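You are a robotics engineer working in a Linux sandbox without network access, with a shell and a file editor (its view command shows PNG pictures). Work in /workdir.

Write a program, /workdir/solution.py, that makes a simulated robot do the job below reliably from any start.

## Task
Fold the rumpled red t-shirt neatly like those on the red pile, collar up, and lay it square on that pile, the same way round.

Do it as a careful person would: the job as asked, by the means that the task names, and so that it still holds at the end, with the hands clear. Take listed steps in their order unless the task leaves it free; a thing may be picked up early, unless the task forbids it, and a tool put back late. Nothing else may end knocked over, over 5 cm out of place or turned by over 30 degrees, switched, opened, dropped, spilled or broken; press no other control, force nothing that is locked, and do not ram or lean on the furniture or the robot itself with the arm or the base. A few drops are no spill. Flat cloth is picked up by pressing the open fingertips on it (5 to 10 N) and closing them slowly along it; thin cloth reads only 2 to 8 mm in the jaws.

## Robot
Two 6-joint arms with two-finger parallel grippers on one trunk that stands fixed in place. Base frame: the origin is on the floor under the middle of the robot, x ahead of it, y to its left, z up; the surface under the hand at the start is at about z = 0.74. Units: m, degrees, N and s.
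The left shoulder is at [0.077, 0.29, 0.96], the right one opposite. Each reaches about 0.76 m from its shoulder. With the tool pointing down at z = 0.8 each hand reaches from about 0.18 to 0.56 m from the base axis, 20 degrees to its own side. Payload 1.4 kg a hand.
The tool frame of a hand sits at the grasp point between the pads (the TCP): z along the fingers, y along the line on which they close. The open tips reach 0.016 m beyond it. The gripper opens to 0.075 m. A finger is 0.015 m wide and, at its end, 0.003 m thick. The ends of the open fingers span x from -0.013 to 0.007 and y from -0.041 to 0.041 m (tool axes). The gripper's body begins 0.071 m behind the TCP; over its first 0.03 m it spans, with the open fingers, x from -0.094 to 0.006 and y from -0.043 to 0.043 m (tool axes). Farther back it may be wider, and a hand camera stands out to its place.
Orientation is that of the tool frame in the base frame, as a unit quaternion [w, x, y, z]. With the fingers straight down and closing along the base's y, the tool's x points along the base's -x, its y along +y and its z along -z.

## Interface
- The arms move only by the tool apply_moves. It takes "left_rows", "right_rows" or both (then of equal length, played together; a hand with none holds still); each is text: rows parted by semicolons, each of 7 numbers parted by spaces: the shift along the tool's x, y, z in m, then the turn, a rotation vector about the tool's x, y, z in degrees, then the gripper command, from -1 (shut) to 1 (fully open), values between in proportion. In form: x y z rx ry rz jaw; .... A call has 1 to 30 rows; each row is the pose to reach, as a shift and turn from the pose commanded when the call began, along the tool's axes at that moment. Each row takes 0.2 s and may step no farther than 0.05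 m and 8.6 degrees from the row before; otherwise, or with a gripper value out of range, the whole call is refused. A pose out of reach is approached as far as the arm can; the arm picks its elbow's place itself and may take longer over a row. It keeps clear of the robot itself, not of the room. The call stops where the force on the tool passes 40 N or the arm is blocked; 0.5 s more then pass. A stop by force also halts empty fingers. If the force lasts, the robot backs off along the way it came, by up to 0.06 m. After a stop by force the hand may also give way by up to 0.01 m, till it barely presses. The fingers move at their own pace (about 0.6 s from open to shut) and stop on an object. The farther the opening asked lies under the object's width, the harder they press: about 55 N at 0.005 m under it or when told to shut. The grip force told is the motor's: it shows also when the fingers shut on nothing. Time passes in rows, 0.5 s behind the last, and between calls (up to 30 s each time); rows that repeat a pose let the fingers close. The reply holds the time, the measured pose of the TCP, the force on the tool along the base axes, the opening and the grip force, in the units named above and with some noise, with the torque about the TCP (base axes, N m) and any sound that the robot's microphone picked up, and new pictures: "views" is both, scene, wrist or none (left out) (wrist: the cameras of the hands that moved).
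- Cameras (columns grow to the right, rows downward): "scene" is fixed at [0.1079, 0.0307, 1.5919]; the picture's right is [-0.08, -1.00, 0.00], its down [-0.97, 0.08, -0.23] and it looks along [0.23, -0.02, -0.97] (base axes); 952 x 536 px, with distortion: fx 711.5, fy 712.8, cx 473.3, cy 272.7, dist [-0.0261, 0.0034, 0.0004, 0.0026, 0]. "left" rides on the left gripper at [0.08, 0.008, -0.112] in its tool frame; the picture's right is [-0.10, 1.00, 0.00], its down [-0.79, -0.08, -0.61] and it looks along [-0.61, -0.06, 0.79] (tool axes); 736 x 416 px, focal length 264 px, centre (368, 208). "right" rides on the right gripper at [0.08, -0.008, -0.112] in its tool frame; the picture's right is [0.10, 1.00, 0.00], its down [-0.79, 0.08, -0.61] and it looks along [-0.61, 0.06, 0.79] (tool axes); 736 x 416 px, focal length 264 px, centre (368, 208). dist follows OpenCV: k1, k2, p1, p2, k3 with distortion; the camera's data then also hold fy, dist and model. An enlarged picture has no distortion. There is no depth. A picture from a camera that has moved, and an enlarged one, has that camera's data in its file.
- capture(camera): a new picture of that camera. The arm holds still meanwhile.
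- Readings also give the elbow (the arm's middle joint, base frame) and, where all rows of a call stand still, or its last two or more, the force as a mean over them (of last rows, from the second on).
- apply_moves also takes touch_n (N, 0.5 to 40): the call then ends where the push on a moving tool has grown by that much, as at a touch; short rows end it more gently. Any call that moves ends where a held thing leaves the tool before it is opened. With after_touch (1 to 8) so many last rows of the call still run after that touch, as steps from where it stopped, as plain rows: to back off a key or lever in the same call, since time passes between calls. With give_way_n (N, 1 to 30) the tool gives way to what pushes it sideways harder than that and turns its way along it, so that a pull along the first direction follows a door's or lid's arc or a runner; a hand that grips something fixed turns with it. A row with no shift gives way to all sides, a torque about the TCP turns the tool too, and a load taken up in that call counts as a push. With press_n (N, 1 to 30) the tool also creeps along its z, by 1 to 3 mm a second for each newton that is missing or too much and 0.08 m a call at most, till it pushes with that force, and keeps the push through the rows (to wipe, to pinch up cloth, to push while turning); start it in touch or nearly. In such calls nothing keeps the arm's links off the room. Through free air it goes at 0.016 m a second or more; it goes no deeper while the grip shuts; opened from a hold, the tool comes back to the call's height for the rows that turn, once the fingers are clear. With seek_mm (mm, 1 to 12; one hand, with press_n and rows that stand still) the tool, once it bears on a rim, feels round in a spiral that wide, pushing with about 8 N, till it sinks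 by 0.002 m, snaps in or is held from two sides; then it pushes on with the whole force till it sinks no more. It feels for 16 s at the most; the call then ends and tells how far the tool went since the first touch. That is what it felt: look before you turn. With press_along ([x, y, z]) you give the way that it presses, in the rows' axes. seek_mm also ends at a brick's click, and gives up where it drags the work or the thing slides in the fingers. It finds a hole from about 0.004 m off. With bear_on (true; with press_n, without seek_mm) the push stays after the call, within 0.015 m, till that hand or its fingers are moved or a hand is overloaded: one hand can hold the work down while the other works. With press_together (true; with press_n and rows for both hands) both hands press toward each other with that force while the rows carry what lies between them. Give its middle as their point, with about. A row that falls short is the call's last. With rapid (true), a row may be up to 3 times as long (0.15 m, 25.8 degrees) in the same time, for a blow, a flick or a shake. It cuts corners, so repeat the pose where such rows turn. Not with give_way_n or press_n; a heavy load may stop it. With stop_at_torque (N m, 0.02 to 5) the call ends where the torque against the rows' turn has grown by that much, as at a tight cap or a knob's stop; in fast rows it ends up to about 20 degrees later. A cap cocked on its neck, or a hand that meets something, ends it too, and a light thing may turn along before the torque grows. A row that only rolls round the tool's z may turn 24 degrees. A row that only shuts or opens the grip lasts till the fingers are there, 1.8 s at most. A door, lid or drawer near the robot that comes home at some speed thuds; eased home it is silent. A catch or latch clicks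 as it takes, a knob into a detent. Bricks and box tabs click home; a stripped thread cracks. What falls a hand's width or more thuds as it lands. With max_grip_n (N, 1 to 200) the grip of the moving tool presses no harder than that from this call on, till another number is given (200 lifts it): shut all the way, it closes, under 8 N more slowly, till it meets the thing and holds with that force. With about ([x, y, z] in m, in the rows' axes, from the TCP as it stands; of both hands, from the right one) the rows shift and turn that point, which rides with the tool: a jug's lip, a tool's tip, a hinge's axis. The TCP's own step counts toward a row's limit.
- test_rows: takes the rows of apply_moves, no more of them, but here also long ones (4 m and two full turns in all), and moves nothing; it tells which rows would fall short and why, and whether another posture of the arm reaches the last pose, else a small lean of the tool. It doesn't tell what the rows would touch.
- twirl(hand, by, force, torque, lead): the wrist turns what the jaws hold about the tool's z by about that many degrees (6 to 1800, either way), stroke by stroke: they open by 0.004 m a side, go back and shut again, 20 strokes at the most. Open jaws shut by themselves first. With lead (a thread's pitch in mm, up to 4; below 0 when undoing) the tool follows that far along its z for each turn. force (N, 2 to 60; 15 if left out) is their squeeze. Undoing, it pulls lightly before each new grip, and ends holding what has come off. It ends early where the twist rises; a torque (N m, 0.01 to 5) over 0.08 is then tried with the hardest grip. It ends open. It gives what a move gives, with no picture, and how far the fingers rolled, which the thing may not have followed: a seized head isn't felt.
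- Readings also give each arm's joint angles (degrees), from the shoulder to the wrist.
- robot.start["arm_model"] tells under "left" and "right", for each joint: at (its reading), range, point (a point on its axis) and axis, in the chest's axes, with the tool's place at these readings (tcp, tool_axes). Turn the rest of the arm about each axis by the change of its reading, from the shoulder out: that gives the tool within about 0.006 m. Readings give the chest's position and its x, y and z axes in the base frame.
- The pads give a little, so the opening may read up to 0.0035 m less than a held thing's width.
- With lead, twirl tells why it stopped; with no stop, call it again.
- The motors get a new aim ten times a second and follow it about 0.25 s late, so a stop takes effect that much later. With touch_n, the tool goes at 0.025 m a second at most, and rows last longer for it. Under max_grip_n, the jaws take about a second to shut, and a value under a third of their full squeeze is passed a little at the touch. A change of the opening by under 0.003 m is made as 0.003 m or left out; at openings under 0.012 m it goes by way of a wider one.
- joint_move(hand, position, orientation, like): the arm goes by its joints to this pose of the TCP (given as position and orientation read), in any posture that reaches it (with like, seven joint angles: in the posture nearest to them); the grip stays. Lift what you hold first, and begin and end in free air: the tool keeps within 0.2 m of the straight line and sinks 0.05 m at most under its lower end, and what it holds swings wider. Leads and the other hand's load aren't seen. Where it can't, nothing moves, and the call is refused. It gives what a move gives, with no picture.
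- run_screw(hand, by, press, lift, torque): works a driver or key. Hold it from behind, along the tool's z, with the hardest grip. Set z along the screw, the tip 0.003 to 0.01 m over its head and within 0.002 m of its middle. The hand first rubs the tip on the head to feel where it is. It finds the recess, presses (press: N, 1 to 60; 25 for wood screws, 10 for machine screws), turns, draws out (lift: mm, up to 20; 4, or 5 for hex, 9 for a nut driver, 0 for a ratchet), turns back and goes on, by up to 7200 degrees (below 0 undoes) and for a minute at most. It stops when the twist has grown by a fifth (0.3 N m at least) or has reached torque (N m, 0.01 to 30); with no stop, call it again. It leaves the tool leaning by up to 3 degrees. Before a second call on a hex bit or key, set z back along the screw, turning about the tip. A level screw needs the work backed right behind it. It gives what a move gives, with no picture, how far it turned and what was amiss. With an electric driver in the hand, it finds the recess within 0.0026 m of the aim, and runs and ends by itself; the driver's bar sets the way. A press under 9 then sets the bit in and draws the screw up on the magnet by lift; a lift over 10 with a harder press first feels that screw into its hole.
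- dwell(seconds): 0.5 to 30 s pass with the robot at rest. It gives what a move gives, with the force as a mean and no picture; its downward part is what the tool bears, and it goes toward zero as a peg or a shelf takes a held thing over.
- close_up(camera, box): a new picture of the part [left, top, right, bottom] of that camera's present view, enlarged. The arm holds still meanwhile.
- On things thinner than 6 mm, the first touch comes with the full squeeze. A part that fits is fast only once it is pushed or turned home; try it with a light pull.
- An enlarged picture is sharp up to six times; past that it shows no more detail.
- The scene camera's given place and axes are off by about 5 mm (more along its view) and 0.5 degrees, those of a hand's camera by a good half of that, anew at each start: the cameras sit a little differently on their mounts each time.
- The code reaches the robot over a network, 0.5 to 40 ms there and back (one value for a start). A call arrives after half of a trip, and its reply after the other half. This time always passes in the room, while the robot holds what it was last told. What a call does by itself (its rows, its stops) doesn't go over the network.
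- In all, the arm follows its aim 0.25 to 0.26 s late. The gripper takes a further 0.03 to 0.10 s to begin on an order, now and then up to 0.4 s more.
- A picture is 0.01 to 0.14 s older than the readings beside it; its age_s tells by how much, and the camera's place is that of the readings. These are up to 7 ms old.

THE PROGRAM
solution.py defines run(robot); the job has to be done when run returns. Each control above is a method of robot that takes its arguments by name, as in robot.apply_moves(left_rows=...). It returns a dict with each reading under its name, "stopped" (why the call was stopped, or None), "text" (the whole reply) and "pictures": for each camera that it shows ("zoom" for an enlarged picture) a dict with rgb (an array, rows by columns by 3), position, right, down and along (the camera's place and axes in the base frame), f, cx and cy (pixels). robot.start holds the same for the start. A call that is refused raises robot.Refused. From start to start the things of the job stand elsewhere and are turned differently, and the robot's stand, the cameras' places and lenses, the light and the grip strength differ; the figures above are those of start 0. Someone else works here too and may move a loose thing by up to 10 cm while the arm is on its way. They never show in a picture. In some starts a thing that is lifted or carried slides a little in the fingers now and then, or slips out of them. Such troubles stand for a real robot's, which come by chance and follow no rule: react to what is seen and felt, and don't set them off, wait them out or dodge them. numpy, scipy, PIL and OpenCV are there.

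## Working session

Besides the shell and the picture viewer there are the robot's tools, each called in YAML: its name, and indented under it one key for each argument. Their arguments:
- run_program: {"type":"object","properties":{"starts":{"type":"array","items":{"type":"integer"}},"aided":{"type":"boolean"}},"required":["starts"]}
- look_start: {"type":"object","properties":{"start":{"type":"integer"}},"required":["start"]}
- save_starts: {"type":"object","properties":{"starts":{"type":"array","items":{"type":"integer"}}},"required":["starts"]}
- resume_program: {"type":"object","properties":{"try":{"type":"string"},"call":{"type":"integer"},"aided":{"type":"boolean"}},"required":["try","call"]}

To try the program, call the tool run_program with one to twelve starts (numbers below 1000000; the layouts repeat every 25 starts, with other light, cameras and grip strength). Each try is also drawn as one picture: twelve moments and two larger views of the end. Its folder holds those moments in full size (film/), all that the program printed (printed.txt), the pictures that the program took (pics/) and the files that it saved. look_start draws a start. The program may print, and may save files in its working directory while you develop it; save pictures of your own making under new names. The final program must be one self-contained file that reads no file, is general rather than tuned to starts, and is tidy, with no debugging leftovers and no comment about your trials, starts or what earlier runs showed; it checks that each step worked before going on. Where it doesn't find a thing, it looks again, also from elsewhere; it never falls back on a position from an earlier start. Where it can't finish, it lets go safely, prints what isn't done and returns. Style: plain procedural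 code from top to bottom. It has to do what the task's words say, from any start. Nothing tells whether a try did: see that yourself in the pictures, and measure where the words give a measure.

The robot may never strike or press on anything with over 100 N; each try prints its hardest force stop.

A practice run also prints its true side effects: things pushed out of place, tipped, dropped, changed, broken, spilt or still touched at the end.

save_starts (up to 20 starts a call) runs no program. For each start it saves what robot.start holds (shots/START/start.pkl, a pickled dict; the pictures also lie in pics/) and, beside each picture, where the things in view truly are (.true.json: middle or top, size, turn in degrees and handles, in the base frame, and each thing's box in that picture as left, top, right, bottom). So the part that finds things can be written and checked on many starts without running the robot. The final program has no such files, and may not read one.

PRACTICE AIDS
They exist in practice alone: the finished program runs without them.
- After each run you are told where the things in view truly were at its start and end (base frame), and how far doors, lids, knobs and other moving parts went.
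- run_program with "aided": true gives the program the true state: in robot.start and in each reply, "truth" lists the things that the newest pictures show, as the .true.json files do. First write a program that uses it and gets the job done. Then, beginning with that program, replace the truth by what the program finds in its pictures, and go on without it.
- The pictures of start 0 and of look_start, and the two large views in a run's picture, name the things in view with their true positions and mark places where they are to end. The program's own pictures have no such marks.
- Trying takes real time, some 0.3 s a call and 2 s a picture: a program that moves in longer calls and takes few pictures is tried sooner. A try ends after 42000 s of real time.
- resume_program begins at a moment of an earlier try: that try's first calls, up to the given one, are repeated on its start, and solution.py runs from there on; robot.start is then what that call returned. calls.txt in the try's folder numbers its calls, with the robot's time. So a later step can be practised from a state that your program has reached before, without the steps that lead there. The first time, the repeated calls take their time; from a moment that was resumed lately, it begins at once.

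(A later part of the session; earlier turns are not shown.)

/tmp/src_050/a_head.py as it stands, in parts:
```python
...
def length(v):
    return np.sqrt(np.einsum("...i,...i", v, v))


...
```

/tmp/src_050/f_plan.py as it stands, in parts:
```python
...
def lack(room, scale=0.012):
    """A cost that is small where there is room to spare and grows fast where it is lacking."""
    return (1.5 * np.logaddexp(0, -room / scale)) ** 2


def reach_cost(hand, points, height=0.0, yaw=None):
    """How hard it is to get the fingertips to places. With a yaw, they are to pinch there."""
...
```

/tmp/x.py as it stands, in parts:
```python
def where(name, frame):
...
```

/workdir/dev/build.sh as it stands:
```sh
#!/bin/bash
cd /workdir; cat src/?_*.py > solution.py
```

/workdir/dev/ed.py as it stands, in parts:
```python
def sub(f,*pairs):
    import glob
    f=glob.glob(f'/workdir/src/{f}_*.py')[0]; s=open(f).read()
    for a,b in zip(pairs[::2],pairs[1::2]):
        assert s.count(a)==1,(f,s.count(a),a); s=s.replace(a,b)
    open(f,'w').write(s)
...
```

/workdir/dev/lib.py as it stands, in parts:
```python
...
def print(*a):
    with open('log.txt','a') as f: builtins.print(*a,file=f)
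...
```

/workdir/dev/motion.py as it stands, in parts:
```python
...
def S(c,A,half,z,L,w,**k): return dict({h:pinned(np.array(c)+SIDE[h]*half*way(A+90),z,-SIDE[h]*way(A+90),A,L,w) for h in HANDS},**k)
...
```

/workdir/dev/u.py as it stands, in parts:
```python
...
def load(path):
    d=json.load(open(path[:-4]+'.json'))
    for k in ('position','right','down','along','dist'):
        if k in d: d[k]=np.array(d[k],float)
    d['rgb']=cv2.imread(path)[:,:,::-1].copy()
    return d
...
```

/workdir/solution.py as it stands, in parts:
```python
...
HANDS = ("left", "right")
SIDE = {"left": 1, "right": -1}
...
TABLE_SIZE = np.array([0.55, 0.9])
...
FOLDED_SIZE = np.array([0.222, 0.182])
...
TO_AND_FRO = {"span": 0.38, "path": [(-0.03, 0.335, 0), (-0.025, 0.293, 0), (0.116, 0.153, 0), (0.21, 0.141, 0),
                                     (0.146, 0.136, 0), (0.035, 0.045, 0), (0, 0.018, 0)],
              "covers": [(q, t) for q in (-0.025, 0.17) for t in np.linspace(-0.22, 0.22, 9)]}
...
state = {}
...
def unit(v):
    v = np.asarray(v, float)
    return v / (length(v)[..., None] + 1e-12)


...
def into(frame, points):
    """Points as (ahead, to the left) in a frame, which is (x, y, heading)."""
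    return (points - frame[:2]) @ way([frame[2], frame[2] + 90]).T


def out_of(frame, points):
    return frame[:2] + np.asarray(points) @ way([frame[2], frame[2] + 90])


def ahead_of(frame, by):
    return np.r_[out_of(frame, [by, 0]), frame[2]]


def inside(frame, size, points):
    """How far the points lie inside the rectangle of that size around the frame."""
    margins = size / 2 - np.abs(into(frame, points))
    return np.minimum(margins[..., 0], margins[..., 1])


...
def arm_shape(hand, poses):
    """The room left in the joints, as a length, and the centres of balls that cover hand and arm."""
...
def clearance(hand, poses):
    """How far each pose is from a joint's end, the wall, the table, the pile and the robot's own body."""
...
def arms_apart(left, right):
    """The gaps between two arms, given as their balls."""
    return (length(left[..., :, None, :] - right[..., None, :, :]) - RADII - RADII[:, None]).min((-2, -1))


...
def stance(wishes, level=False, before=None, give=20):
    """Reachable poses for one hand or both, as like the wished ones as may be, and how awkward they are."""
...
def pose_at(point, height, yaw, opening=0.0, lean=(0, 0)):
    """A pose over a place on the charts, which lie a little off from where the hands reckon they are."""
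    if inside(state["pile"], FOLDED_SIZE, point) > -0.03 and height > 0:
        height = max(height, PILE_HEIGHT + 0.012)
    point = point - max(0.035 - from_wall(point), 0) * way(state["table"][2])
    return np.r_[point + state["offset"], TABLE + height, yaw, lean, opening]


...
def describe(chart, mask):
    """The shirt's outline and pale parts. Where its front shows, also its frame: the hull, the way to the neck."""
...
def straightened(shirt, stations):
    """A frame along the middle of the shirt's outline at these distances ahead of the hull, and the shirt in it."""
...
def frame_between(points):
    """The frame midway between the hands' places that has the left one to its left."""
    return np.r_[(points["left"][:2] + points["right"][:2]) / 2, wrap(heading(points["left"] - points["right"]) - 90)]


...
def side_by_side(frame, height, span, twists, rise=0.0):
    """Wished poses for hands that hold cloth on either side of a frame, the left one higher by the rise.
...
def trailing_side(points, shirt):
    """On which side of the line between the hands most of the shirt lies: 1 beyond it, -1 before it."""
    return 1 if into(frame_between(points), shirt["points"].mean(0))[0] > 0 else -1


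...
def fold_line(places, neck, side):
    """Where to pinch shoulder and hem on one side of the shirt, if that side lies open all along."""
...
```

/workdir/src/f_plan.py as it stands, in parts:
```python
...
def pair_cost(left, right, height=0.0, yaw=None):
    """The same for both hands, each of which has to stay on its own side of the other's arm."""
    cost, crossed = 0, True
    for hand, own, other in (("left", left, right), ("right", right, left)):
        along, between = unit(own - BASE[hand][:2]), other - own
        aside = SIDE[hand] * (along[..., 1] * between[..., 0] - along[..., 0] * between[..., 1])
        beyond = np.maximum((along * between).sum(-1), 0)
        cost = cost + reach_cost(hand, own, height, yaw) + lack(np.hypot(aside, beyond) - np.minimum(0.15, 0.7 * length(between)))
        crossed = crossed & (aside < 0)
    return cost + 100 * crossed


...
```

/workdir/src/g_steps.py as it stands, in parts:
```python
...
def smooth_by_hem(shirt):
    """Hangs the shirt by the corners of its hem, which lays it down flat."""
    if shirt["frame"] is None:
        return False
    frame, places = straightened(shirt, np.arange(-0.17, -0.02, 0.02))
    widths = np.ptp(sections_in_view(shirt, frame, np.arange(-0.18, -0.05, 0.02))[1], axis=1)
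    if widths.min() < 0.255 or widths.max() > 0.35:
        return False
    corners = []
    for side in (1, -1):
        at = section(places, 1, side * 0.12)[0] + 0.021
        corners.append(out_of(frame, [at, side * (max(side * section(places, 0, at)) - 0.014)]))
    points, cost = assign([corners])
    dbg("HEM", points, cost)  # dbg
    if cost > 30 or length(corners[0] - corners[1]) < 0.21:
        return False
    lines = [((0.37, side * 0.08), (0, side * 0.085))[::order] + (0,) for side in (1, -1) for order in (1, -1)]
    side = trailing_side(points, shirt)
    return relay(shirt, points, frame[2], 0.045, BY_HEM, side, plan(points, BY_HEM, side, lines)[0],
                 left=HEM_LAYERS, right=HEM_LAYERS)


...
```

```bash
cd /workdir; cat > /tmp/v.py <<'E'
import sys,glob,pickle; sys.path.insert(0,'/workdir'); sys.path.insert(0,'/workdir/dev')
import numpy as np, cv2, solution as S
k=pickle.load(open(glob.glob('/workdir/runs/050_start3019/k*final.pkl')[0],'rb'))
ims=[k['strip zoom']['rgb'],k['zoom']['rgb'],k['after']['rgb']]
ims=[cv2.resize(i[...,::-1],None,fx=480/i.shape[0],fy=480/i.shape[0],interpolation=cv2.INTER_AREA) for i in ims]
cv2.imwrite('/workdir/pics/a.png',np.hstack(ims))
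E
python3 /tmp/v.py; grep -A200 SIDES runs/050_start3019/log.txt | grep -v stance | dev/f 210 | head -60; grep -B12 -A1 SIDES runs/050_start3019/log.txt | grep plan | dev/f; tail -42 runs/050_start3019/calls.txt | cut -c1-70
```

```text
[1762|85.1] SIDES [.433 .379 85.764] {'left': ([.369 .542]) 'right': ([.343 .179])} 1.3317033941171947e-05 39.8674761692271
[1762|85.1] plan [.5 .343 -6.082] -> [.48 .12 -52.5] side -1 cost 50.9
[1762|85.1] SIDES [.433 .379 85.764] {'left': ([.52  .526]) 'right': ([.481 .159])} 9.211331569980635 50.884775543111445
[1766|89.6] |l [.372 .544 .804] [86 -. .] e=[-2 3 4] F=[-.4 -.2 1.8] w=.0365 |r [.349 .179 .801] [87 10 20] e=[. 1 1] F=[-3.8 -8.0 1.0] w=.0367 
[1767|89.6] register left offset [.006 -.004 -.] [1 .9 .4] fit 1.0
[1767|89.6] register right offset [.008 .004 .003] [-1 3.2 -.8] fit .94
[1768|90.6] |l [.371 .541 .793] [86 . .] e=[-4 3 3] F=[-2.4 -1.6 .8] w=.0365 |r [.351 .179 .789] [86 4 24] e=[. -. -1] F=[-2.5 -.9 -.3] w=.0367 
[1784|92.0] |l [.371 .542 .745] [86 . 1] e=[-4 4 3] F=[1.8 1.9 .3] w=.0365 |r [.351 .181 .752] [86 4 25] e=[1 2 10] F=[-3.6 -6.0 11.2] w=.0367 
[1803|92.7] |l [.371 .541 .743] [86 . .] e=[-4 3 4] F=[-4.7 -4.5 3.0] w=.0365 
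[1814|93.4] |l [.371 .542 .743] [86 . .] e=[-5 4 5] F=[-2.3 -1.7 5.0] w=.0365 
[1839|94.5] |l [.374 .539 .743] [86 1 .] e=[-1 3 5] F=[-4.2 -3.8 3.7] w=.003 |r [.353 .185 .753] [86 5 27] e=[3 8 10] F=[-5.0 -7.0 10.0] w=.0022 
[1865|95.2] |l [.372 .539 .766] [86 1 -.] e=[-3 1 1] F=[5.4 4.4 -3.2] w=.003 |r [.348 .179 .763] [86 4 25] e=[-2 -. -2] F=[-1.0 -1.2 -2.3] w=.002 
[1887|96.4] |r [.349 .179 .765] [86 4 25] e=[-1 -. -1] F=[-3.9 -4.7 .0] w=.048 
[1917|97.7] |r [.352 .182 .752] [86 5 26] e=[2 3 10] F=[2.5 4.1 10.9] w=.048 
[1947|98.9] |r [.356 .185 .753] [86 5 27] e=[6 8 10] F=[-3.3 -5.5 9.1] w=.003 
[1955|99.6] |r [.35 .178 .762] [86 4 25] e=[-. -1 -3] F=[-1.2 -2.8 -1.3] w=.003 
[2023|102.6] |l [.556 .357 1.07] [38 39 .] e=[-4 1 -3] F=[.7 .4 -2.8] w=.003 |r [.236 .173 1.086] [22 10 40] e=[1 -2 .] F=[-1.0 -3.1 -3.2] w=.003 
[2050|103.3] |l [.565 .363 1.072] [38 39 1] e=[-4 2 -1] F=[-6.4 -1.9 -4.5] w=.003 |r [.226 .169 1.087] [22 10 40] e=[1 -1 1] F=[5.5 9.3 4.3] w=.003 
[2205|108.7] |l [.58 .337 .756] [32 20 .] e=[-2 2 -1] F=[7.1 .3 -1.2] w=.0027 |r [.242 .144 .769] [29 . 10] e=[. -. .] F=[5.1 9.3 -2.4] w=.003 
[2241|113.2] |l [.198 .563 .965] [32 . .] e=[-2 3 5] F=[1.7 2.8 1.7] w=.0338 |r [.143 -.579 .96] [-4 . -.] e=[3 1 .] F=[.4 -.6 -1.6] w=.034 
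[2242|113.2] strip? [.466 .2 31.947] [.467 .198 21.059] widths [.186 .196 .191 .185 .178 .171 .165 .161 .156 .153 .154] ends [-.228 .174] neck [.149 -.007] []
[2243|113.2] insets [-5 -16 -25 -36 -47]
[2248|118.1] |r [.574 -.007 1.042] [120 60 20] e=[-2 3 2] F=[-3.7 -2.6 -.5] w=.0 
[2250|120.2] |r [.627 .01 .828] [55 40 20] e=[-. -2 1] F=[-5.5 -3.4 -.1] w=.0 
[2251|120.2] pile felt [.651 .037] [.658 .037] .001268 False
[2251|120.2] ONTO PILE [.436 .178 31.947] [.653 .037 46.169]
[2254|123.6] |l [.383 .274 .803] [-58 . .] e=[-2 2 3] F=[-.5 -.5 2.5] w=.0747 |r [.503 .084 .802] [-71 10 10] e=[1 -. 2] F=[5.8 3.9 -.4] w=.075 
[2255|123.6] register left offset [.009 -.005 .001] [1.1 -.2 1.1] fit .98
[2255|123.6] register right offset [.007 .001 -.] [-.4 . -.4] fit .86
[2257|125.5] |l [.422 .211 .791] [-58 21 -34] e=[-2 4 1] F=[3.0 -.1 -.4] w=.0747 |r [.462 .146 .792] [-71 -6 32] e=[. -. 2] F=[.8 1.2 .4] w=.075 
[2257|125.5] !! tight right [.462 .146 .742 -71.553 -9.382 28.495 .075] -.008
[2274|126.8] |l [.428 .209 .748] [-59 22 -35] e=[4 2 6] F=[-4.0 -.2 9.8] w=.0745 |r [.473 .161 .77] [-69 -8 34] e=[11 15 28] F=[-2.2 -3.2 13.4] w=.0747 
[2274|126.8] !! tight right [.461 .148 .741 -71.553 -9.382 28.495 .] -.007
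[2309|128.6] |l [.428 .21 .748] [-59 22 -35] e=[6 1 5] F=[.3 -.3 4.5] w=.0067 |r [.463 .153 .752] [-71 -10 31] e=[1 5 9] F=[4.2 2.3 1.9] w=.008 
[2327|129.3] |l [.423 .21 .766] [-58 21 -34] e=[-1 3 1] F=[2.0 .0 -3.9] w=.0065 |r [.457 .145 .762] [-72 -8 32] e=[-5 -1 -3] F=[9.6 6.7 -2.7] w=.008 
[2432|133.7] |l [.679 .128 1.019] [-53 50 -29] e=[-3 5 -2] F=[3.6 -.4 -1.0] w=.0063 |r [.734 .076 1.02] [-68 80 32] e=[-5 4 5] F=[-3.5 .3 2.0] w=.0077 
[2525|137.2] |l [.564 .003 .802] [-49 41 -20] e=[-. 2 3] F=[5.1 -3.4 -.6] w=.0063 |r [.623 -.049 .8] [-43 20 51] e=[2 1 6] F=[-10.4 .0 2.8] w=.0077 
[2526|137.2] marks [.075 .005] wanted [.071 np.float64(-.005249837577810984)]
[2572|141.4] |l [.196 .56 .963] [-8 -. .] e=[-4 . 3] F=[-2.0 -3.4 -1.9] w=.0343 |r [.139 -.58 .961] [-44 -. .] e=[-1 . 1] F=[1.0 -2.3 .8] w=.0338 
[2577|145.3] |r [.579 -.013 1.043] [120 60 20] e=[3 -2 2] F=[-.7 -.1 1.0] w=.0 
[2578|145.3] JUDGE size [217.476 196.343] low [-111.71 -98.506] high [105.766 97.837] out 10 neck [76.314 5.219] hull [-63.095 18.293] miss 16 [92.473 93.124]
[2581|149.0] |r [.142 -.583 .96] [-4 . .] e=[2 -3 .] F=[-.6 1.1 .0] w=.035 
[1762|85.1] plan [.356 .361 -4.081] -> [.405 .24 -60] side 1 cost 39.9
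[1762|85.1] plan [.5 .343 -6.082] -> [.48 .12 -52.5] side -1 cost 50.9
51 75.3 s apply_moves
52 80.4 s apply_moves
53 85.1 s apply_moves
54 85.1 s capture
55 89.6 s apply_moves
56 89.6 s capture
57 89.7 s capture
58 90.6 s apply_moves
59 92.0 s apply_moves
60 92.7 s apply_moves
61 93.4 s apply_moves
62 94.5 s apply_moves
63 95.2 s apply_moves
64 96.4 s apply_moves
65 97.7 s apply_moves
66 98.9 s apply_moves
67 99.6 s apply_moves
68 102.6 s apply_moves
69 103.3 s apply_moves
70 108.7 s apply_moves
71 113.2 s apply_moves
72 113.2 s capture
73 114.5 s close_up
74 118.1 s apply_moves
75 118.1 s capture
76 120.2 s apply_moves
77 120.2 s capture
78 123.6 s apply_moves
79 123.7 s capture
80 123.7 s capture
81 125.5 s apply_moves
82 126.8 s apply_moves
83 128.6 s apply_moves
84 129.3 s apply_moves
85 133.7 s apply_moves
86 137.2 s apply_moves
87 137.2 s capture
88 141.4 s apply_moves
89 141.4 s close_up
90 145.3 s apply_moves
91 145.3 s capture
92 149.0 s apply_moves
```

View /workdir/pics/a.png

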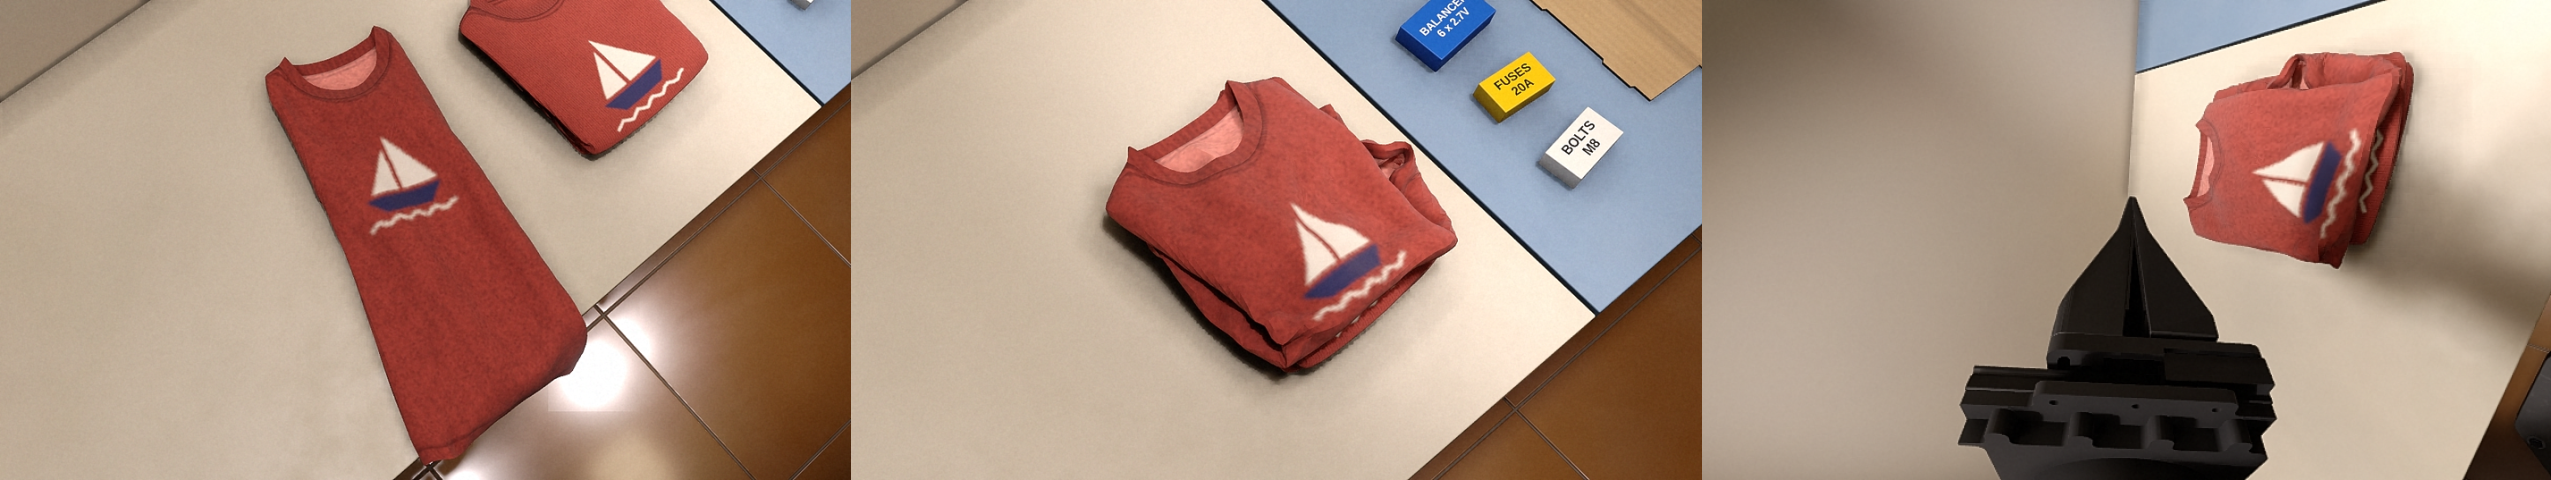

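```bash
cd /workdir; for r in runs/04[4-9]_* runs/050_*; do echo -n "$(basename $r | sed 's/_start/:/') "; grep 'ONTO PILE' $r/log.txt | head -1 | sed 's/.*PILE//' | dev/f | tr '\n' ' '; echo; done | column -c 200; for r in 050_start3009 050_start3014 050_start3019 050_start3022 050_start3020; do echo == $r; grep -E 'plan|SIDES|HEM|CUFFS|OPEN|SHAKE|ONTO' runs/$r/log.txt | head -16 | sed -E 's/^\[[0-9]+\|[0-9.]+\]//; s/([0-9]\.[0-9]{3})[0-9e-]+/\1/g' | dev/f 130; done
```

```text
== 050_start3009
 OPEN HEAP -175.238 [.44 .187]
 plan [.434 .122 23.764] -> [.315 .32 -37.5] side 1 cost 4.1
 CUFFS {'left': ([.408 .479]) 'right': ([.561 .111])} .775 [1 1]
 plan [.484 .294 22.349] -> [.555 .32 .] side -1 cost 1.2
 HEM {'left': ([.276 .441]) 'right': ([.27  .159])} .053
 plan [.273 .3 -1.071] -> [.255 .32 -22.5] side 1 cost 10.9
 plan [.396 .174 67.911] -> [.36 .22 30] side 1 cost 25.0
 SIDES [.452 .232 -23.697] {'right': ([.572 .103]) 'left': ([.219 .246])} 5.997 25.040
 ONTO PILE [.41 .249 -60.99] [.654 .022 46.56]
== 050_start3014
 OPEN HEAP -172.980 [.404 .21]
 plan [.409 .116 34.704] -> [.315 .32 -37.5] side 1 cost 5.8
 CUFFS {'left': ([.411 .469]) 'right': ([.577 .143])} 8.761 [1 1]
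 plan [.479 .293 21.254] -> [.54 .32 .] side -1 cost 2.0
 HEM {'left': ([.274 .429]) 'right': ([.283 .153])} .017
 plan [.279 .291 1.817] -> [.255 .34 -22.5] side 1 cost 12.9
 plan [.397 .2 70.119] -> [.345 .22 30] side 1 cost 26.6
 SIDES [.453 .259 -21.73] {'right': ([.573 .136]) 'left': ([.22  .264])} 10.702 26.637
 HEM {'left': ([.303 .471]) 'right': ([.197 .207])} 3.643
 plan [.25 .339 -21.899] -> [.255 .34 -22.5] side 1 cost 12.8
 plan [.393 .2 65.544] -> [.345 .22 30] side 1 cost 26.6
 SIDES [.447 .251 -27.122] {'right': ([.565 .122]) 'left': ([.222 .279])} 6.506 26.560
 ONTO PILE [.39 .259 -64.085] [.657 .031 45.571]
 plan [.586 -.035 45.571] -> [.345 .26 -22.5] side 1 cost .8
 CUFFS {'left': ([.516 .307]) 'right': ([.458 .128])} .373 [0 0]
 plan [.487 .217 -17.903] -> [.57 .3 -7.5] side -1 cost 8.0
== 050_start3019
 OPEN HEAP -175.141 [.432 .174]
 OPEN HEAP -175.643 [.444 -.024]
 plan [.459 -.123 26.033] -> [.315 .34 -37.5] side 1 cost 8.2
 CUFFS {'left': ([.378 .429]) 'right': ([.592 .234])} 137.126 [1 1]
 SHAKE {'left': ([.607 .287]) 'right': ([.365 .131])} right False .083
 plan [.486 .209 -57.255] -> [.57 .3 -7.5] side -1 cost 13.1
 plan [.356 .361 -4.081] -> [.405 .24 -60] side 1 cost 39.9
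 SIDES [.433 .379 85.764] {'left': ([.369 .542]) 'right': ([.343 .179])} 1.331 39.867
 plan [.5 .343 -6.082] -> [.48 .12 -52.5] side -1 cost 50.9
 SIDES [.433 .379 85.764] {'left': ([.52  .526]) 'right': ([.481 .159])} 9.211 50.884
 ONTO PILE [.436 .178 31.947] [.653 .037 46.169]
== 050_start3022
 OPEN HEAP -171.883 [.323 .194]
 plan [.325 .118 25.673] -> [.24 .26 -15] side 1 cost 15.2
 CUFFS {'left': ([.269 .432]) 'right': ([.539 .179])} 7.028 [1 1]
 plan [.396 .298 43.593] -> [.525 .32 .] side -1 cost 23.7
 HEM {'left': ([.25  .409]) 'right': ([.274 .133])} .001
 plan [.262 .271 4.926] -> [.24 .38 -22.5] side 1 cost 56.6
 plan [.385 .245 66.626] -> [.345 .24 37.5] side 1 cost 42.6
 SIDES [.44 .295 -23.855] {'right': ([.551 .173]) 'left': ([.22  .316])} 22.098 42.578
 HEM {'left': ([.295 .503]) 'right': ([.189 .255])} 21.814
 plan [.242 .379 -23.12] -> [.24 .38 -22.5] side 1 cost 56.4
 plan [.379 .247 65.501] -> [.345 .24 37.5] side 1 cost 42.5
 SIDES [.435 .297 -25.054] {'right': ([.546 .17]) 'left': ([.211 .323])} 18.664 42.526
 CUFFS {'left': ([.583 .412]) 'right': ([.457 .099])} 37.774 [1 1]
 plan [.52 .256 -21.931] -> [.525 .32 .] side -1 cost 23.5
 CUFFS {'left': ([.526 .5]) 'right': ([.509 .148])} 59.263 [1 1]
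 SHAKE {'left': ([.22  .472]) 'right': ([.227 .202])} right False .126
== 050_start3020
 OPEN HEAP 131.181 [.298 -.112]
 plan [.303 -.165 -16.592] -> [.345 -.04 -15] side 1 cost .0
 CUFFS {'left': ([.382 .125]) 'right': ([.646 -.166])} .041 [1 1]
 plan [.514 -.02 42.191] -> [.615 -.02 15] side -1 cost .2
 HEM {'left': ([.305 .017]) 'right': ([.383 -.245])} .020
 plan [.344 -.114 16.377] -> [.27 -.06 7.5] side 1 cost .2
 plan [.449 .044 -81.429] -> [.45 .08 -75] side 1 cost .7
 SIDES [.49 -.033 7.107] {'left': ([.638 .073]) 'right': ([.261 .016])} .084 .678
 plan [.449 .044 98.571] -> [.495 .06 75] side -1 cost 3.6
 SIDES [.49 -.033 7.107] {'right': ([.638 .073]) 'left': ([.261 .016])} 15.065 3.615
 ONTO PILE [.469 .016 16.206] [.43 -.315 2.61]bash: column: command not found
```

```bash
cd /workdir; cat dev/cv.py dev/pick.py /tmp/pl2.py
```

```text
"cv.py run... : the charts that the program made"
import sys,glob,pickle; sys.path.insert(0,'/workdir'); sys.path.insert(0,'/workdir/dev')
import numpy as np, cv2, solution as S, u, lv
T=[]
for d in sys.argv[2:]:
  for f in sorted(glob.glob('/workdir/runs/'+d+'/k*_look.pkl')+glob.glob('/workdir/runs/'+d+'/k*_final.pkl')):
    k=pickle.load(open(f,'rb')); S.state.clear(); S.state.update(k['state'])
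    if 'chart' in k:
        im=np.uint8([[0,0,0],[200,200,200],[160,0,0],[150,170,255],[40,40,190]])[k['chart']]
        if k['mask'] is not None: im[k['mask']&~S.shrunk(k['mask'],1)]=(0,255,0)
        c=int((S.state['table'][1]+0.8)/0.002); im=im[:360,max(c-220,0):max(c-220,0)+440][::-1,::-1].copy()
    elif k.get('strip zoom'): im=lv.top(k['strip zoom'],k['fold']+[0,0,90],0.006,440,0.00115)[40:400].copy()
    else: continue
    cv2.putText(im,f.split('start')[1][:8],(2,16),0,0.6,(255,0,0),2); T.append(im)
u.tile(T,int(sys.argv[1]),'/workdir/pics/a.png')
import glob,pickle,sys,numpy as np,os,time
sys.path.insert(0,'/workdir'); import solution as S
verbose='-v' in sys.argv
S.dbg=(lambda *a: print('     ',*a)) if verbose else (lambda *a: None)
S.keep=lambda *a,**k: None
class Stop(Exception): pass
def stop(*a,**k): raise Stop
S.grasp=stop; S.park=lambda *a: None; S.zoom=stop
names={'HEM':S.smooth_by_hem}
for pat in [a for a in sys.argv[1:] if a!='-v']:
  last=None
  for f in sorted(glob.glob('/workdir/runs/'+pat+'_look.pkl')):
    k=pickle.load(open(f,'rb'))
    if os.path.dirname(f)!=last: steps=[]; last=os.path.dirname(f); print(); print(last.split('/')[-1],end=': ')
    if k['mask'] is None or k['state']['right'][6]==0 and 'k03' in f: continue
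    old=S.state.get('shaken'); S.state.clear(); S.state['shaken']=old; S.state.update(k['state']); S.state['steps']=steps
    S.state.setdefault('bias',{h:np.zeros(3) for h in S.HANDS})
    shirt=S.describe(k['chart'],k['mask']); t=time.time()
    taken=None
    for step in (S.lay_on_pile,S.fold_sides,S.smooth_by_hem,S.spread_by_cuffs,S.open_heap,S.shake_out,S.draw_near):
        try:
            if step(shirt): taken=step; break
        except Stop: taken=step; break
    steps.append(taken)
    print(os.path.basename(f)[1:3],taken and taken.__name__[:6],f'{time.time()-t:.0f}s',end=' | ',flush=True)
import sys,pickle,numpy as np; sys.path.insert(0,'/workdir'); import solution as S
from solution import *
S.dbg=lambda *a:0
k=pickle.load(open('/workdir/runs/'+sys.argv[1],'rb')); state.update(k['state'])
fold,w=as_strip(describe(k['chart'],k['mask'])); print(fold,w,state['offset'])
for inset in (.035,.045,.05):
    span=w-2*inset; pts={h:out_of(fold,[0,SIDE[h]*span/2]) for h in HANDS}
    goals,cost=stance({h:pose_at(pts[h],0,fold[2]+90,.075,30*unit(fold[:2]-pts[h])) for h in HANDS},level=True,give=6)
    L,R=(arm_shape(h,goals[h])[1][0] for h in HANDS); D=length(L[:,None]-R)-RADII-RADII[:,None]
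    print(inset,round(cost),goals,[clearance(h,goals[h]) for h in HANDS],[(np.unravel_index(i,D.shape),D.ravel()[i].round(3)) for i in np.argsort(D.ravel())[:3]])
```

```bash
cd /workdir; ls runs/050_start3009/*.pkl runs/050_start3022/*.pkl | xargs -n1 basename | tr '\n' ' '; grep -n -E 'SIDES|HEM' runs/050_start3009/log.txt | cut -c1-40; grep capture runs/050_start3009/calls.txt | tr '\n' ';'
cat > /tmp/b.py <<'E'
import sys,pickle,numpy as np; sys.path.insert(0,'/workdir'); import solution as S
from solution import *
S.dbg=lambda *a:0
k=pickle.load(open('/workdir/runs/'+sys.argv[1],'rb')); state.update(k['state'])
shirt=describe(k['chart'],k['mask'])
frame, places = straightened(shirt, np.arange(-0.19, -0.02, 0.02)); neck = into(frame, shirt["neck"])
print(frame,state['pile'],state['table'])
def show(n,st,c): print(n,round(c,1),*[f"{h[0]} {p[:3]} {p[3:6].round()} c={clearance(h,p)[0]:.3f}" for h,p in st.items()],'gap',arms_apart(*[arm_shape(h,st[h])[1] for h in HANDS]).round(3))
for sd in (1,-1):
    line=fold_line(places,neck,sd)
    if line is None: continue
    pts=dict(zip(HANDS,out_of(frame,line))); print(sd,pts,frame_between(pts),trailing_side(pts,shirt))
    for flips in np.ndindex(2,2):
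        show(flips,*stance({h:pose_at(pts[h],0,frame[2]+180*f,.038) for h,f in zip(HANDS,flips)},level=True))
pile=state['pile']
for r,a,l in eval(sys.argv[2]):
    fold=np.r_[out_of(pile,[a,l]),pile[2]+r]; print('fold',fold,'hem corner in table',inside(state['table'],TABLE_SIZE,out_of(fold,[-.208,-.085])).round(3),'pile gap',-inside(pile,FOLDED_SIZE,out_of(fold,np.c_[np.linspace(0,.22,12),np.full(12,-.085)])).max().round(3))
    end=np.r_[out_of(fold,[0,-0.072]),fold[2]-90]
    for toward,height,_ in [TO_AND_FRO['path'][i] for i in (0,2,3,6)]:
        show('  ',*stance(side_by_side(ahead_of(end,-toward),height,.38,dict.fromkeys(HANDS,90))))
    span=.08; pts={h:out_of(fold,[0,SIDE[h]*span/2]) for h in HANDS}
    show('  pinch',*stance({h:pose_at(pts[h],0,fold[2]-90,.075,i*unit(fold[:2]-pts[h])) for h,i in zip(HANDS,(30,10))},level=True,give=6))
E
python3 /tmp/b.py 050_start3009/k11_look.pkl '[(-30,0,.275),(-35,-.015,.29),(-25,-.02,.26),(-40,-.02,.31)]' | dev/f
```

```text
k01_look.pkl k02_aim.pkl k03_look.pkl k04_aim.pkl k05_look.pkl k06_aim.pkl k07_aim.pkl k08_look.pkl k09_aim.pkl k10_aim.pkl k11_look.pkl k12_aim.pkl k13_aim.pkl k14_look.pkl k15_aim.pkl k16_aim.pkl k17_laid.pkl k18_laid.pkl k19_final.pkl k01_look.pkl k02_aim.pkl k03_look.pkl k04_aim.pkl k05_look.pkl k06_aim.pkl k07_aim.pkl k08_look.pkl k09_aim.pkl k10_aim.pkl k11_look.pkl k12_aim.pkl k13_aim.pkl k14_look.pkl k15_aim.pkl k16_aim.pkl k17_look.pkl k18_aim.pkl k19_aim.pkl k20_look.pkl k21_aim.pkl k22_aim.pkl k23_look.pkl k24_aim.pkl k25_aim.pkl k26_look.pkl k27_aim.pkl k28_aim.pkl k29_look.pkl k30_aim.pkl k31_aim.pkl k32_look.pkl k33_aim.pkl k34_aim.pkl k35_look.pkl k36_aim.pkl k37_aim.pkl k38_look.pkl k39_aim.pkl k40_aim.pkl k41_look.pkl k42_aim.pkl k43_aim.pkl k44_look.pkl k45_aim.pkl k46_aim.pkl k47_look.pkl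 k48_aim.pkl k49_aim.pkl k50_look.pkl k51_aim.pkl k52_aim.pkl k53_look.pkl k54_aim.pkl k55_aim.pkl k56_laid.pkl k57_laid.pkl k58_laid.pkl k59_final.pkl 48:[1274|61.7] HEM {'left': array([0.276
70:[1722|89.2] SIDES [  0.452   0.232 -2
2 3.4 s capture;3 3.6 s capture;5 7.7 s capture;11 14.6 s capture;13 16.8 s capture;25 37.7 s capture;27 42.0 s capture;28 42.0 s capture;40 61.7 s capture;42 66.2 s capture;43 66.2 s capture;55 89.2 s capture;57 93.5 s capture;58 93.6 s capture;68 112.4 s capture;71 116.2 s capture;73 119.0 s capture;75 121.4 s capture;76 121.5 s capture;84 136.5 s capture;87 144.4 s capture;91 152.2 s capture;[.452 .232 -23.697] [.661 .019 47.461] [.498 .27 45.35]
1 {'left': ([.634 .241]) 'right': ([.286 .395])} [.46 .318 -113.717] 1
(0 0) 146.1 l [.632 .242 .74] [-24 23 -10] c=.022 r [.283 .396 .74] [-69 -13 33] c=-.064 gap [.018]
(0 1) 180.7 l [.632 .242 .74] [-9 35 -5] c=.043 r [.283 .396 .74] [111 -15 37] c=-.097 gap [.012]
(1 0) 152.7 l [.632 .242 .74] [111 11 -28] c=.014 r [.283 .396 .74] [-69 -13 33] c=-.064 gap [.019]
(1 1) 237.0 l [.632 .242 .74] [111 11 -28] c=.014 r [.283 .396 .74] [201 33 13] c=-.095 gap [-.018]
-1 {'left': ([.572 .103]) 'right': ([.219 .246])} [.396 .174 -112.089] -1
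(0 0) 11.4 l [.57 .104 .74] [-24 18 -8] c=.016 r [.217 .247 .74] [-39 -27 22] c=.009 gap [.019]
(0 1) 6.2 l [.57 .104 .74] [-24 23 -10] c=.020 r [.217 .247 .74] [126 -24 32] c=.014 gap [.022]
(1 0) 70.7 l [.57 .104 .74] [111 11 -28] c=-.013 r [.217 .247 .74] [-39 -27 22] c=.009 gap [.048]
(1 1) 65.3 l [.57 .104 .74] [111 11 -28] c=-.013 r [.217 .247 .74] [126 -24 32] c=.014 gap [.046]
fold [.458 .205 17.461] hem corner in table -.022 pile gap .02
 3.7 l [.668 .166 1.071] [26 60 10] c=.020 r [.304 .052 1.075] [14 20 20] c=.027 gap [.082]
 1.1 l [.624 .305 .889] [20 30 .] c=.029 r [.26 .191 .893] [16 . 20] c=.018 gap [.031]
 1.6 l [.596 .395 .877] [20 30 .] c=.043 r [.232 .281 .881] [13 10 30] c=.018 gap [.015]
 .8 l [.659 .195 .79] [22 30 -10] c=.019 r [.295 .08 .758] [17 . .] c=.044 gap [.073]
 pinch 31.2 l [.443 .244 .74] [-73 9 -29] c=.055 r [.467 .168 .74] [-77 -8 34] c=-.001 gap [.028]
fold [.437 .204 12.461] hem corner in table -.035 pile gap .005
 3.2 l [.642 .147 1.071] [27 50 -20] c=.021 r [.27 .065 1.075] [9 20 20] c=.029 gap [.116]
 1.2 l [.611 .289 .889] [17 30 -10] c=.040 r [.239 .207 .893] [12 . 20] c=.017 gap [.023]
 2.0 l [.59 .381 .877] [14 30 .] c=.055 r [.218 .299 .881] [10 . 40] c=.034 gap [.037]
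 .7 l [.636 .176 .754] [14 30 .] c=.034 r [.264 .094 .758] [12 . .] c=.022 gap [.04]
 pinch 18.6 l [.425 .244 .74] [-78 6 -29] c=.055 r [.443 .166 .74] [-73 -10 33] c=.006 gap [.028]
fold [.456 .18 22.461] hem corner in table -.043 pile gap .014
 3.8 l [.668 .16 1.071] [35 60 10] c=.023 r [.316 .014 1.075] [20 20 20] c=.030 gap [.115]
 .9 l [.612 .295 .889] [26 30 .] c=.042 r [.26 .149 .893] [22 10 10] c=.028 gap [.027]
 1.1 l [.576 .382 .877] [24 20 .] c=.024 r [.224 .236 .881] [20 . 30] c=.040 gap [.042]
 .7 l [.656 .187 .79] [26 30 .] c=.016 r [.304 .042 .758] [22 . .] c=.054 gap [.082]
 pinch 23.6 l [.438 .218 .74] [-68 11 -28] c=.055 r [.468 .144 .74] [-77 -7 29] c=.004 gap [.016]
fold [.419 .214 7.461] hem corner in table -.036 pile gap .012
 2.8 l [.618 .139 1.071] [17 50 -10] c=.023 r [.24 .089 1.075] [4 20 20] c=.027 gap [.077]
 1.5 l [.599 .284 .889] [9 30 .] c=.050 r [.221 .234 .893] [6 . 30] c=.047 gap [.022]
 2.5 l [.587 .377 .877] [6 20 10] c=.020 r [.209 .327 .881] [5 . 50] c=.025 gap [.016]
 .4 l [.614 .168 .754] [10 20 -10] c=.016 r [.236 .119 .758] [7 . .] c=.016 gap [.028]
 pinch 13.9 l [.411 .255 .74] [-83 4 -30] c=.055 r [.421 .175 .74] [-69 -13 33] c=.011 gap [.028]
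```

```bash
cd /workdir; cat dev/ed.py; cat > /tmp/pk.sh <<'E'
#!/bin/bash
cd /workdir; for r in "$@"; do (python3 dev/pick.py -v "$r" 2>&1 | grep -E "plan|SIDES|start|Error|\|" | sed -E 's/([0-9]\.[0-9]{3})[0-9e-]+/\1/g; s/(strip|flat|line)\?.*//; s/stance.*//' | dev/f 150 > /tmp/pk_$(echo $r | tr -dc 0-9).txt) & done; wait
for r in "$@"; do cat /tmp/pk_$(echo $r | tr -dc 0-9).txt; done
E
chmod +x /tmp/pk.sh; nproc; /tmp/pk.sh '050_start3020/k*' '050_start3711/k*' '049_start2008/k*' '049_start2013/k*' '046_start1202/k*' '048_start1312/k*' > /tmp/before.txt; wc /tmp/before.txt
python3 - <<'E'
import sys; sys.path.insert(0,'/workdir/dev')
from ed import *
sub('f','''    """The same for both hands, each of which has to stay on its own side of the other's arm."""''','''    """The same for both hands. Each has to stay on its own side of the other's arm, or low under its elbow."""''',
'''        beyond = np.maximum((along * between).sum(-1), 0)
        cost = cost + reach_cost(hand, own, height, yaw) + lack(np.hypot(aside, beyond) - np.minimum(0.15, 0.7 * length(between)))
        crossed = crossed & (aside < 0)
''','''        beyond = (along * between).sum(-1)
        beside = lack(np.hypot(aside, np.maximum(beyond, 0)) - np.minimum(0.15, 0.7 * length(between)))
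        under = np.where((beyond < -0.3) & (height < 0.17), 3 + lack(aside + 0.06), np.inf)
        cost = cost + reach_cost(hand, own, height, yaw) + np.minimum(beside, under)
        crossed = crossed & (aside < 0) & (beside < under)
''')
sub('g','''    lines = [((0.37, side * 0.08), (0, side * 0.085))[::order] + (0,) for side in (1, -1) for order in (1, -1)]
    side = trailing_side(points, shirt)
''','''    side = trailing_side(points, shirt)
    lines = [((0.37, k * 0.08), (0, k * 0.085))[::side] + (0,) for k in (1, -1)]
''')
E
dev/build.sh; /tmp/pk.sh '050_start3020/k*' '050_start3711/k*' '049_start2008/k*' '049_start2013/k*' '046_start1202/k*' '048_start1312/k*' > /tmp/after.txt; diff <(sed -E 's/[0-9]+s \|//' /tmp/before.txt) <(sed -E 's/[0-9]+s \|//' /tmp/after.txt); /tmp/pk.sh '050_start3009/k[01][18]' '050_start3014/k[01][18]' '050_start3022/k[01][18]' '050_start3019/k1[0-9]'
```

```text
def sub(f,*pairs):
    import glob
    f=glob.glob(f'/workdir/src/{f}_*.py')[0]; s=open(f).read()
    for a,b in zip(pairs[::2],pairs[1::2]):
        assert s.count(a)==1,(f,s.count(a),a); s=s.replace(a,b)
    open(f,'w').write(s)
def fn(name,text):
    "replace function"
    import glob,re
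    for f in glob.glob('/workdir/src/?_*.py'):
        s=open(f).read(); m=re.search(rf'^def {name}\(.*?(?=\n+^\S|\n*\Z)',s,re.S|re.M)
        if m:
            open(f,'w').write(s[:m.start()]+text.strip('\n')+s[m.end():] if text else s[:m.start()]+s[m.end():].lstrip('\n')); return
    raise KeyError(name)
2
 111 1005 5452 /tmp/before.txt
10a11,12
>  plan [.469 -.108 99.038] -> [.465 -.1 75] side 1 cost 3.6
>  SIDES [.49 -.033 7.107] {'right': ([.656 -.078]) 'left': ([.281 -.138])} 3.067 3.551
24a27,28
>  plan [.465 -.091 95.158] -> [.45 -.1 75] side 1 cost 3.4
>  SIDES [.485 -.021 4.403] {'right': ([.65  -.074]) 'left': ([.279 -.108])} 3.047 3.373
40c44
<  SIDES [.487 -.016 5.44] {'right': ([.646 -.08]) 'left': ([.275 -.103])} 26.657 3.360
---
>  SIDES [.487 -.016 5.44] {'right': ([.646 -.08]) 'left': ([.275 -.103])} 3.018 3.360
53a58,61
>  plan [.438 -.023 105.649] -> [.495 .02 67.5] side -1 cost 4.2
>  SIDES [.486 -.088 14.649] {'right': ([.62  .028]) 'left': ([.256 -.074])} 3.497 4.160
>  plan [.473 -.167 104.482] -> [.45 -.1 75] side 1 cost 4.0
>  SIDES [.486 -.088 14.649] {'right': ([.657 -.119]) 'left': ([.29  -.214])} 3.448 3.990
61a70,71
>  plan [.422 .181 -89.282] -> [.39 .18 -60] side 1 cost 2.3
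>  SIDES [.452 .097 -.621] {'left': ([.614 .183]) 'right': ([.229 .178])} 4.483 2.299
81a92,93
>  plan [.418 .171 -91.314] -> [.39 .18 -60] side 1 cost 2.3
>  SIDES [.448 .088 -2.731] {'left': ([.608 .167]) 'right': ([.227 .176])} 3.958 2.285
93a106,107
>  plan [.437 .18 -89.672] -> [.42 .12 -67.5] side 1 cost .5
>  SIDES [.463 .099 -.819] {'left': ([.632 .181]) 'right': ([.241 .178])} 3.022 .471
104,105c118,122
<  plan [.353 .094 7.893] -> [.255 .1 7.5] side 1 cost .8
< 08 smooth  
---
>  plan [.524 .199 -81.352] -> [.435 .16 -67.5] side 1 cost 1.1
>  SIDES [.565 .121 6.888] {'left': ([.706 .227]) 'right': ([.343 .172])} 7.059 1.063
> 08 fold_s  
>  plan [.433 .209 -81.689] -> [.435 .16 -67.5] side 1 cost 1.1
>  SIDES [.468 .135 7.503] {'left': ([.622 .237]) 'right': ([.245 .182])} 3.346 1.065
050_start3009: OPEN HEAP -175.238 [.44 .187]
01 open_h 0s | HEM {'left': ([.276 .441]) 'right': ([.27  .159])} .053
 plan [.273 .3 -1.071] -> [.24 .3 -7.5] side 1 cost 6.3
08 smooth 1s | 
 plan [.396 .174 -112.089] -> [.465 .14 -75] side -1 cost 22.2
 SIDES [.452 .232 -23.697] {'left': ([.572 .103]) 'right': ([.219 .246])} 5.513 22.220
 plan [.396 .174 67.911] -> [.36 .22 30] side 1 cost 25.0
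 SIDES [.452 .232 -23.697] {'right': ([.572 .103]) 'left': ([.219 .246])} 5.997 25.040
11 fold_s 1s | 
050_start3014: OPEN HEAP -172.980 [.404 .21]
01 open_h 0s | HEM {'left': ([.274 .429]) 'right': ([.283 .153])} .017
 plan [.279 .291 1.817] -> [.225 .32 -7.5] side 1 cost 7.1
08 smooth 1s | 
 plan [.397 .2 -109.881] -> [.465 .14 -75] side -1 cost 21.6
 SIDES [.453 .259 -21.73] {'left': ([.573 .136]) 'right': ([.22  .264])} 5.023 21.602
 plan [.397 .2 70.119] -> [.345 .22 30] side 1 cost 26.6
 SIDES [.453 .259 -21.73] {'right': ([.573 .136]) 'left': ([.22  .264])} 10.702 26.637
11 fold_s 1s | 
050_start3022: OPEN HEAP -171.883 [.323 .194]
01 open_h 0s | HEM {'left': ([.25  .409]) 'right': ([.274 .133])} .001
 plan [.262 .271 4.926] -> [.21 .34 -7.5] side 1 cost 21.1
08 smooth 0s | 
 plan [.385 .245 -113.374] -> [.435 .16 -75] side -1 cost 16.5
 SIDES [.44 .295 -23.855] {'left': ([.551 .173]) 'right': ([.22  .316])} 10.410 16.472
 plan [.385 .245 66.626] -> [.345 .24 37.5] side 1 cost 42.6
 SIDES [.44 .295 -23.855] {'right': ([.551 .173]) 'left': ([.22  .316])} 22.098 42.578
11 fold_s 1s | 
050_start3019: 
 plan [.356 .361 -4.081] -> [.405 .24 -60] side 1 cost 39.9
 SIDES [.433 .379 85.764] {'left': ([.369 .542]) 'right': ([.343 .179])} 1.331 39.867
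 plan [.5 .343 -6.082] -> [.45 .16 -75] side -1 cost 24.9
 SIDES [.433 .379 85.764] {'left': ([.52  .526]) 'right': ([.481 .159])} 9.211 24.923
11 fold_s 0s | 
14 lay_on 1s | 
```

```bash
cd /workdir; cat dev/dry.py | head -50
```

```text
import sys,os,json; sys.path.insert(0,'/workdir/dev'); sys.path.insert(0,'/workdir')
s=sys.argv[1] if len(sys.argv)>1 else '0'
os.makedirs('/tmp/dry_start'+s,exist_ok=True); os.chdir('/tmp/dry_start'+s); open('log.txt','w')
import numpy as np, motion as M
from scipy.spatial.transform import Rotation as Rot
import solution
class Robot:
    def __init__(s):
        s.P={h:[M.PARK[h][:3]-M.TIP*M.tool_axes(M.PARK[h])[0][:,2],M.tool_axes(M.PARK[h])[0]] for h in M.HANDS}; s.t=0; s.k=0; s.start=s.rep()
    def rep(s):
        T=getattr(solution,'DRY',[[[0.542,0.241],[0.53,-0.034],[0.271,-0.106],[0.26,0.339],[0.341,0.121],[0.38,0.11]]]); T=T[min(s.k,len(T)-1)]
        r=dict(time_s=round(s.t,1),stopped=None,text='',pictures=dict(left=0,right=0,scene=0,zoom=0),truth=[dict(name='red t-shirt',own_corners=T[:4],neck=T[4],centre=T[5])])
        for h in M.HANDS:
            q=Rot.from_matrix(s.P[h][1]).as_quat()
            r.update({h+'_position':list(s.P[h][0]),h+'_orientation':[q[3],*q[:3]],h+'_width':0.003,h+'_grasp_force':0,h+'_contact_force':[0,0,12]})
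        return r
    def apply_moves(s,**k):
        for h in M.HANDS:
            if h+'_rows' in k:
                p,R=s.P[h]; rows=[np.array(x.split(),float) for x in k[h+'_rows'].split(';')]
                for v in rows:
                    new=[p+R@v[:3],R@Rot.from_rotvec(np.radians(v[3:6])).as_matrix()]
                    assert np.linalg.norm(new[0]-s.P[h][0])<0.05 and np.degrees(Rot.from_matrix(new[1].T@s.P[h][1]).magnitude())<8.6
                    s.P[h]=new
        s.t+=0.2*len(rows)+0.5; return s.rep()
    def capture(s,**k):
        r=s.rep(); s.k+=k['camera']=='scene'; return r
    close_up=capture
r=Robot(); solution.run(r); print('dry time',round(r.t,1)); os.system("grep '!!' log.txt" if len(sys.argv)<3 else "cat log.txt")
```

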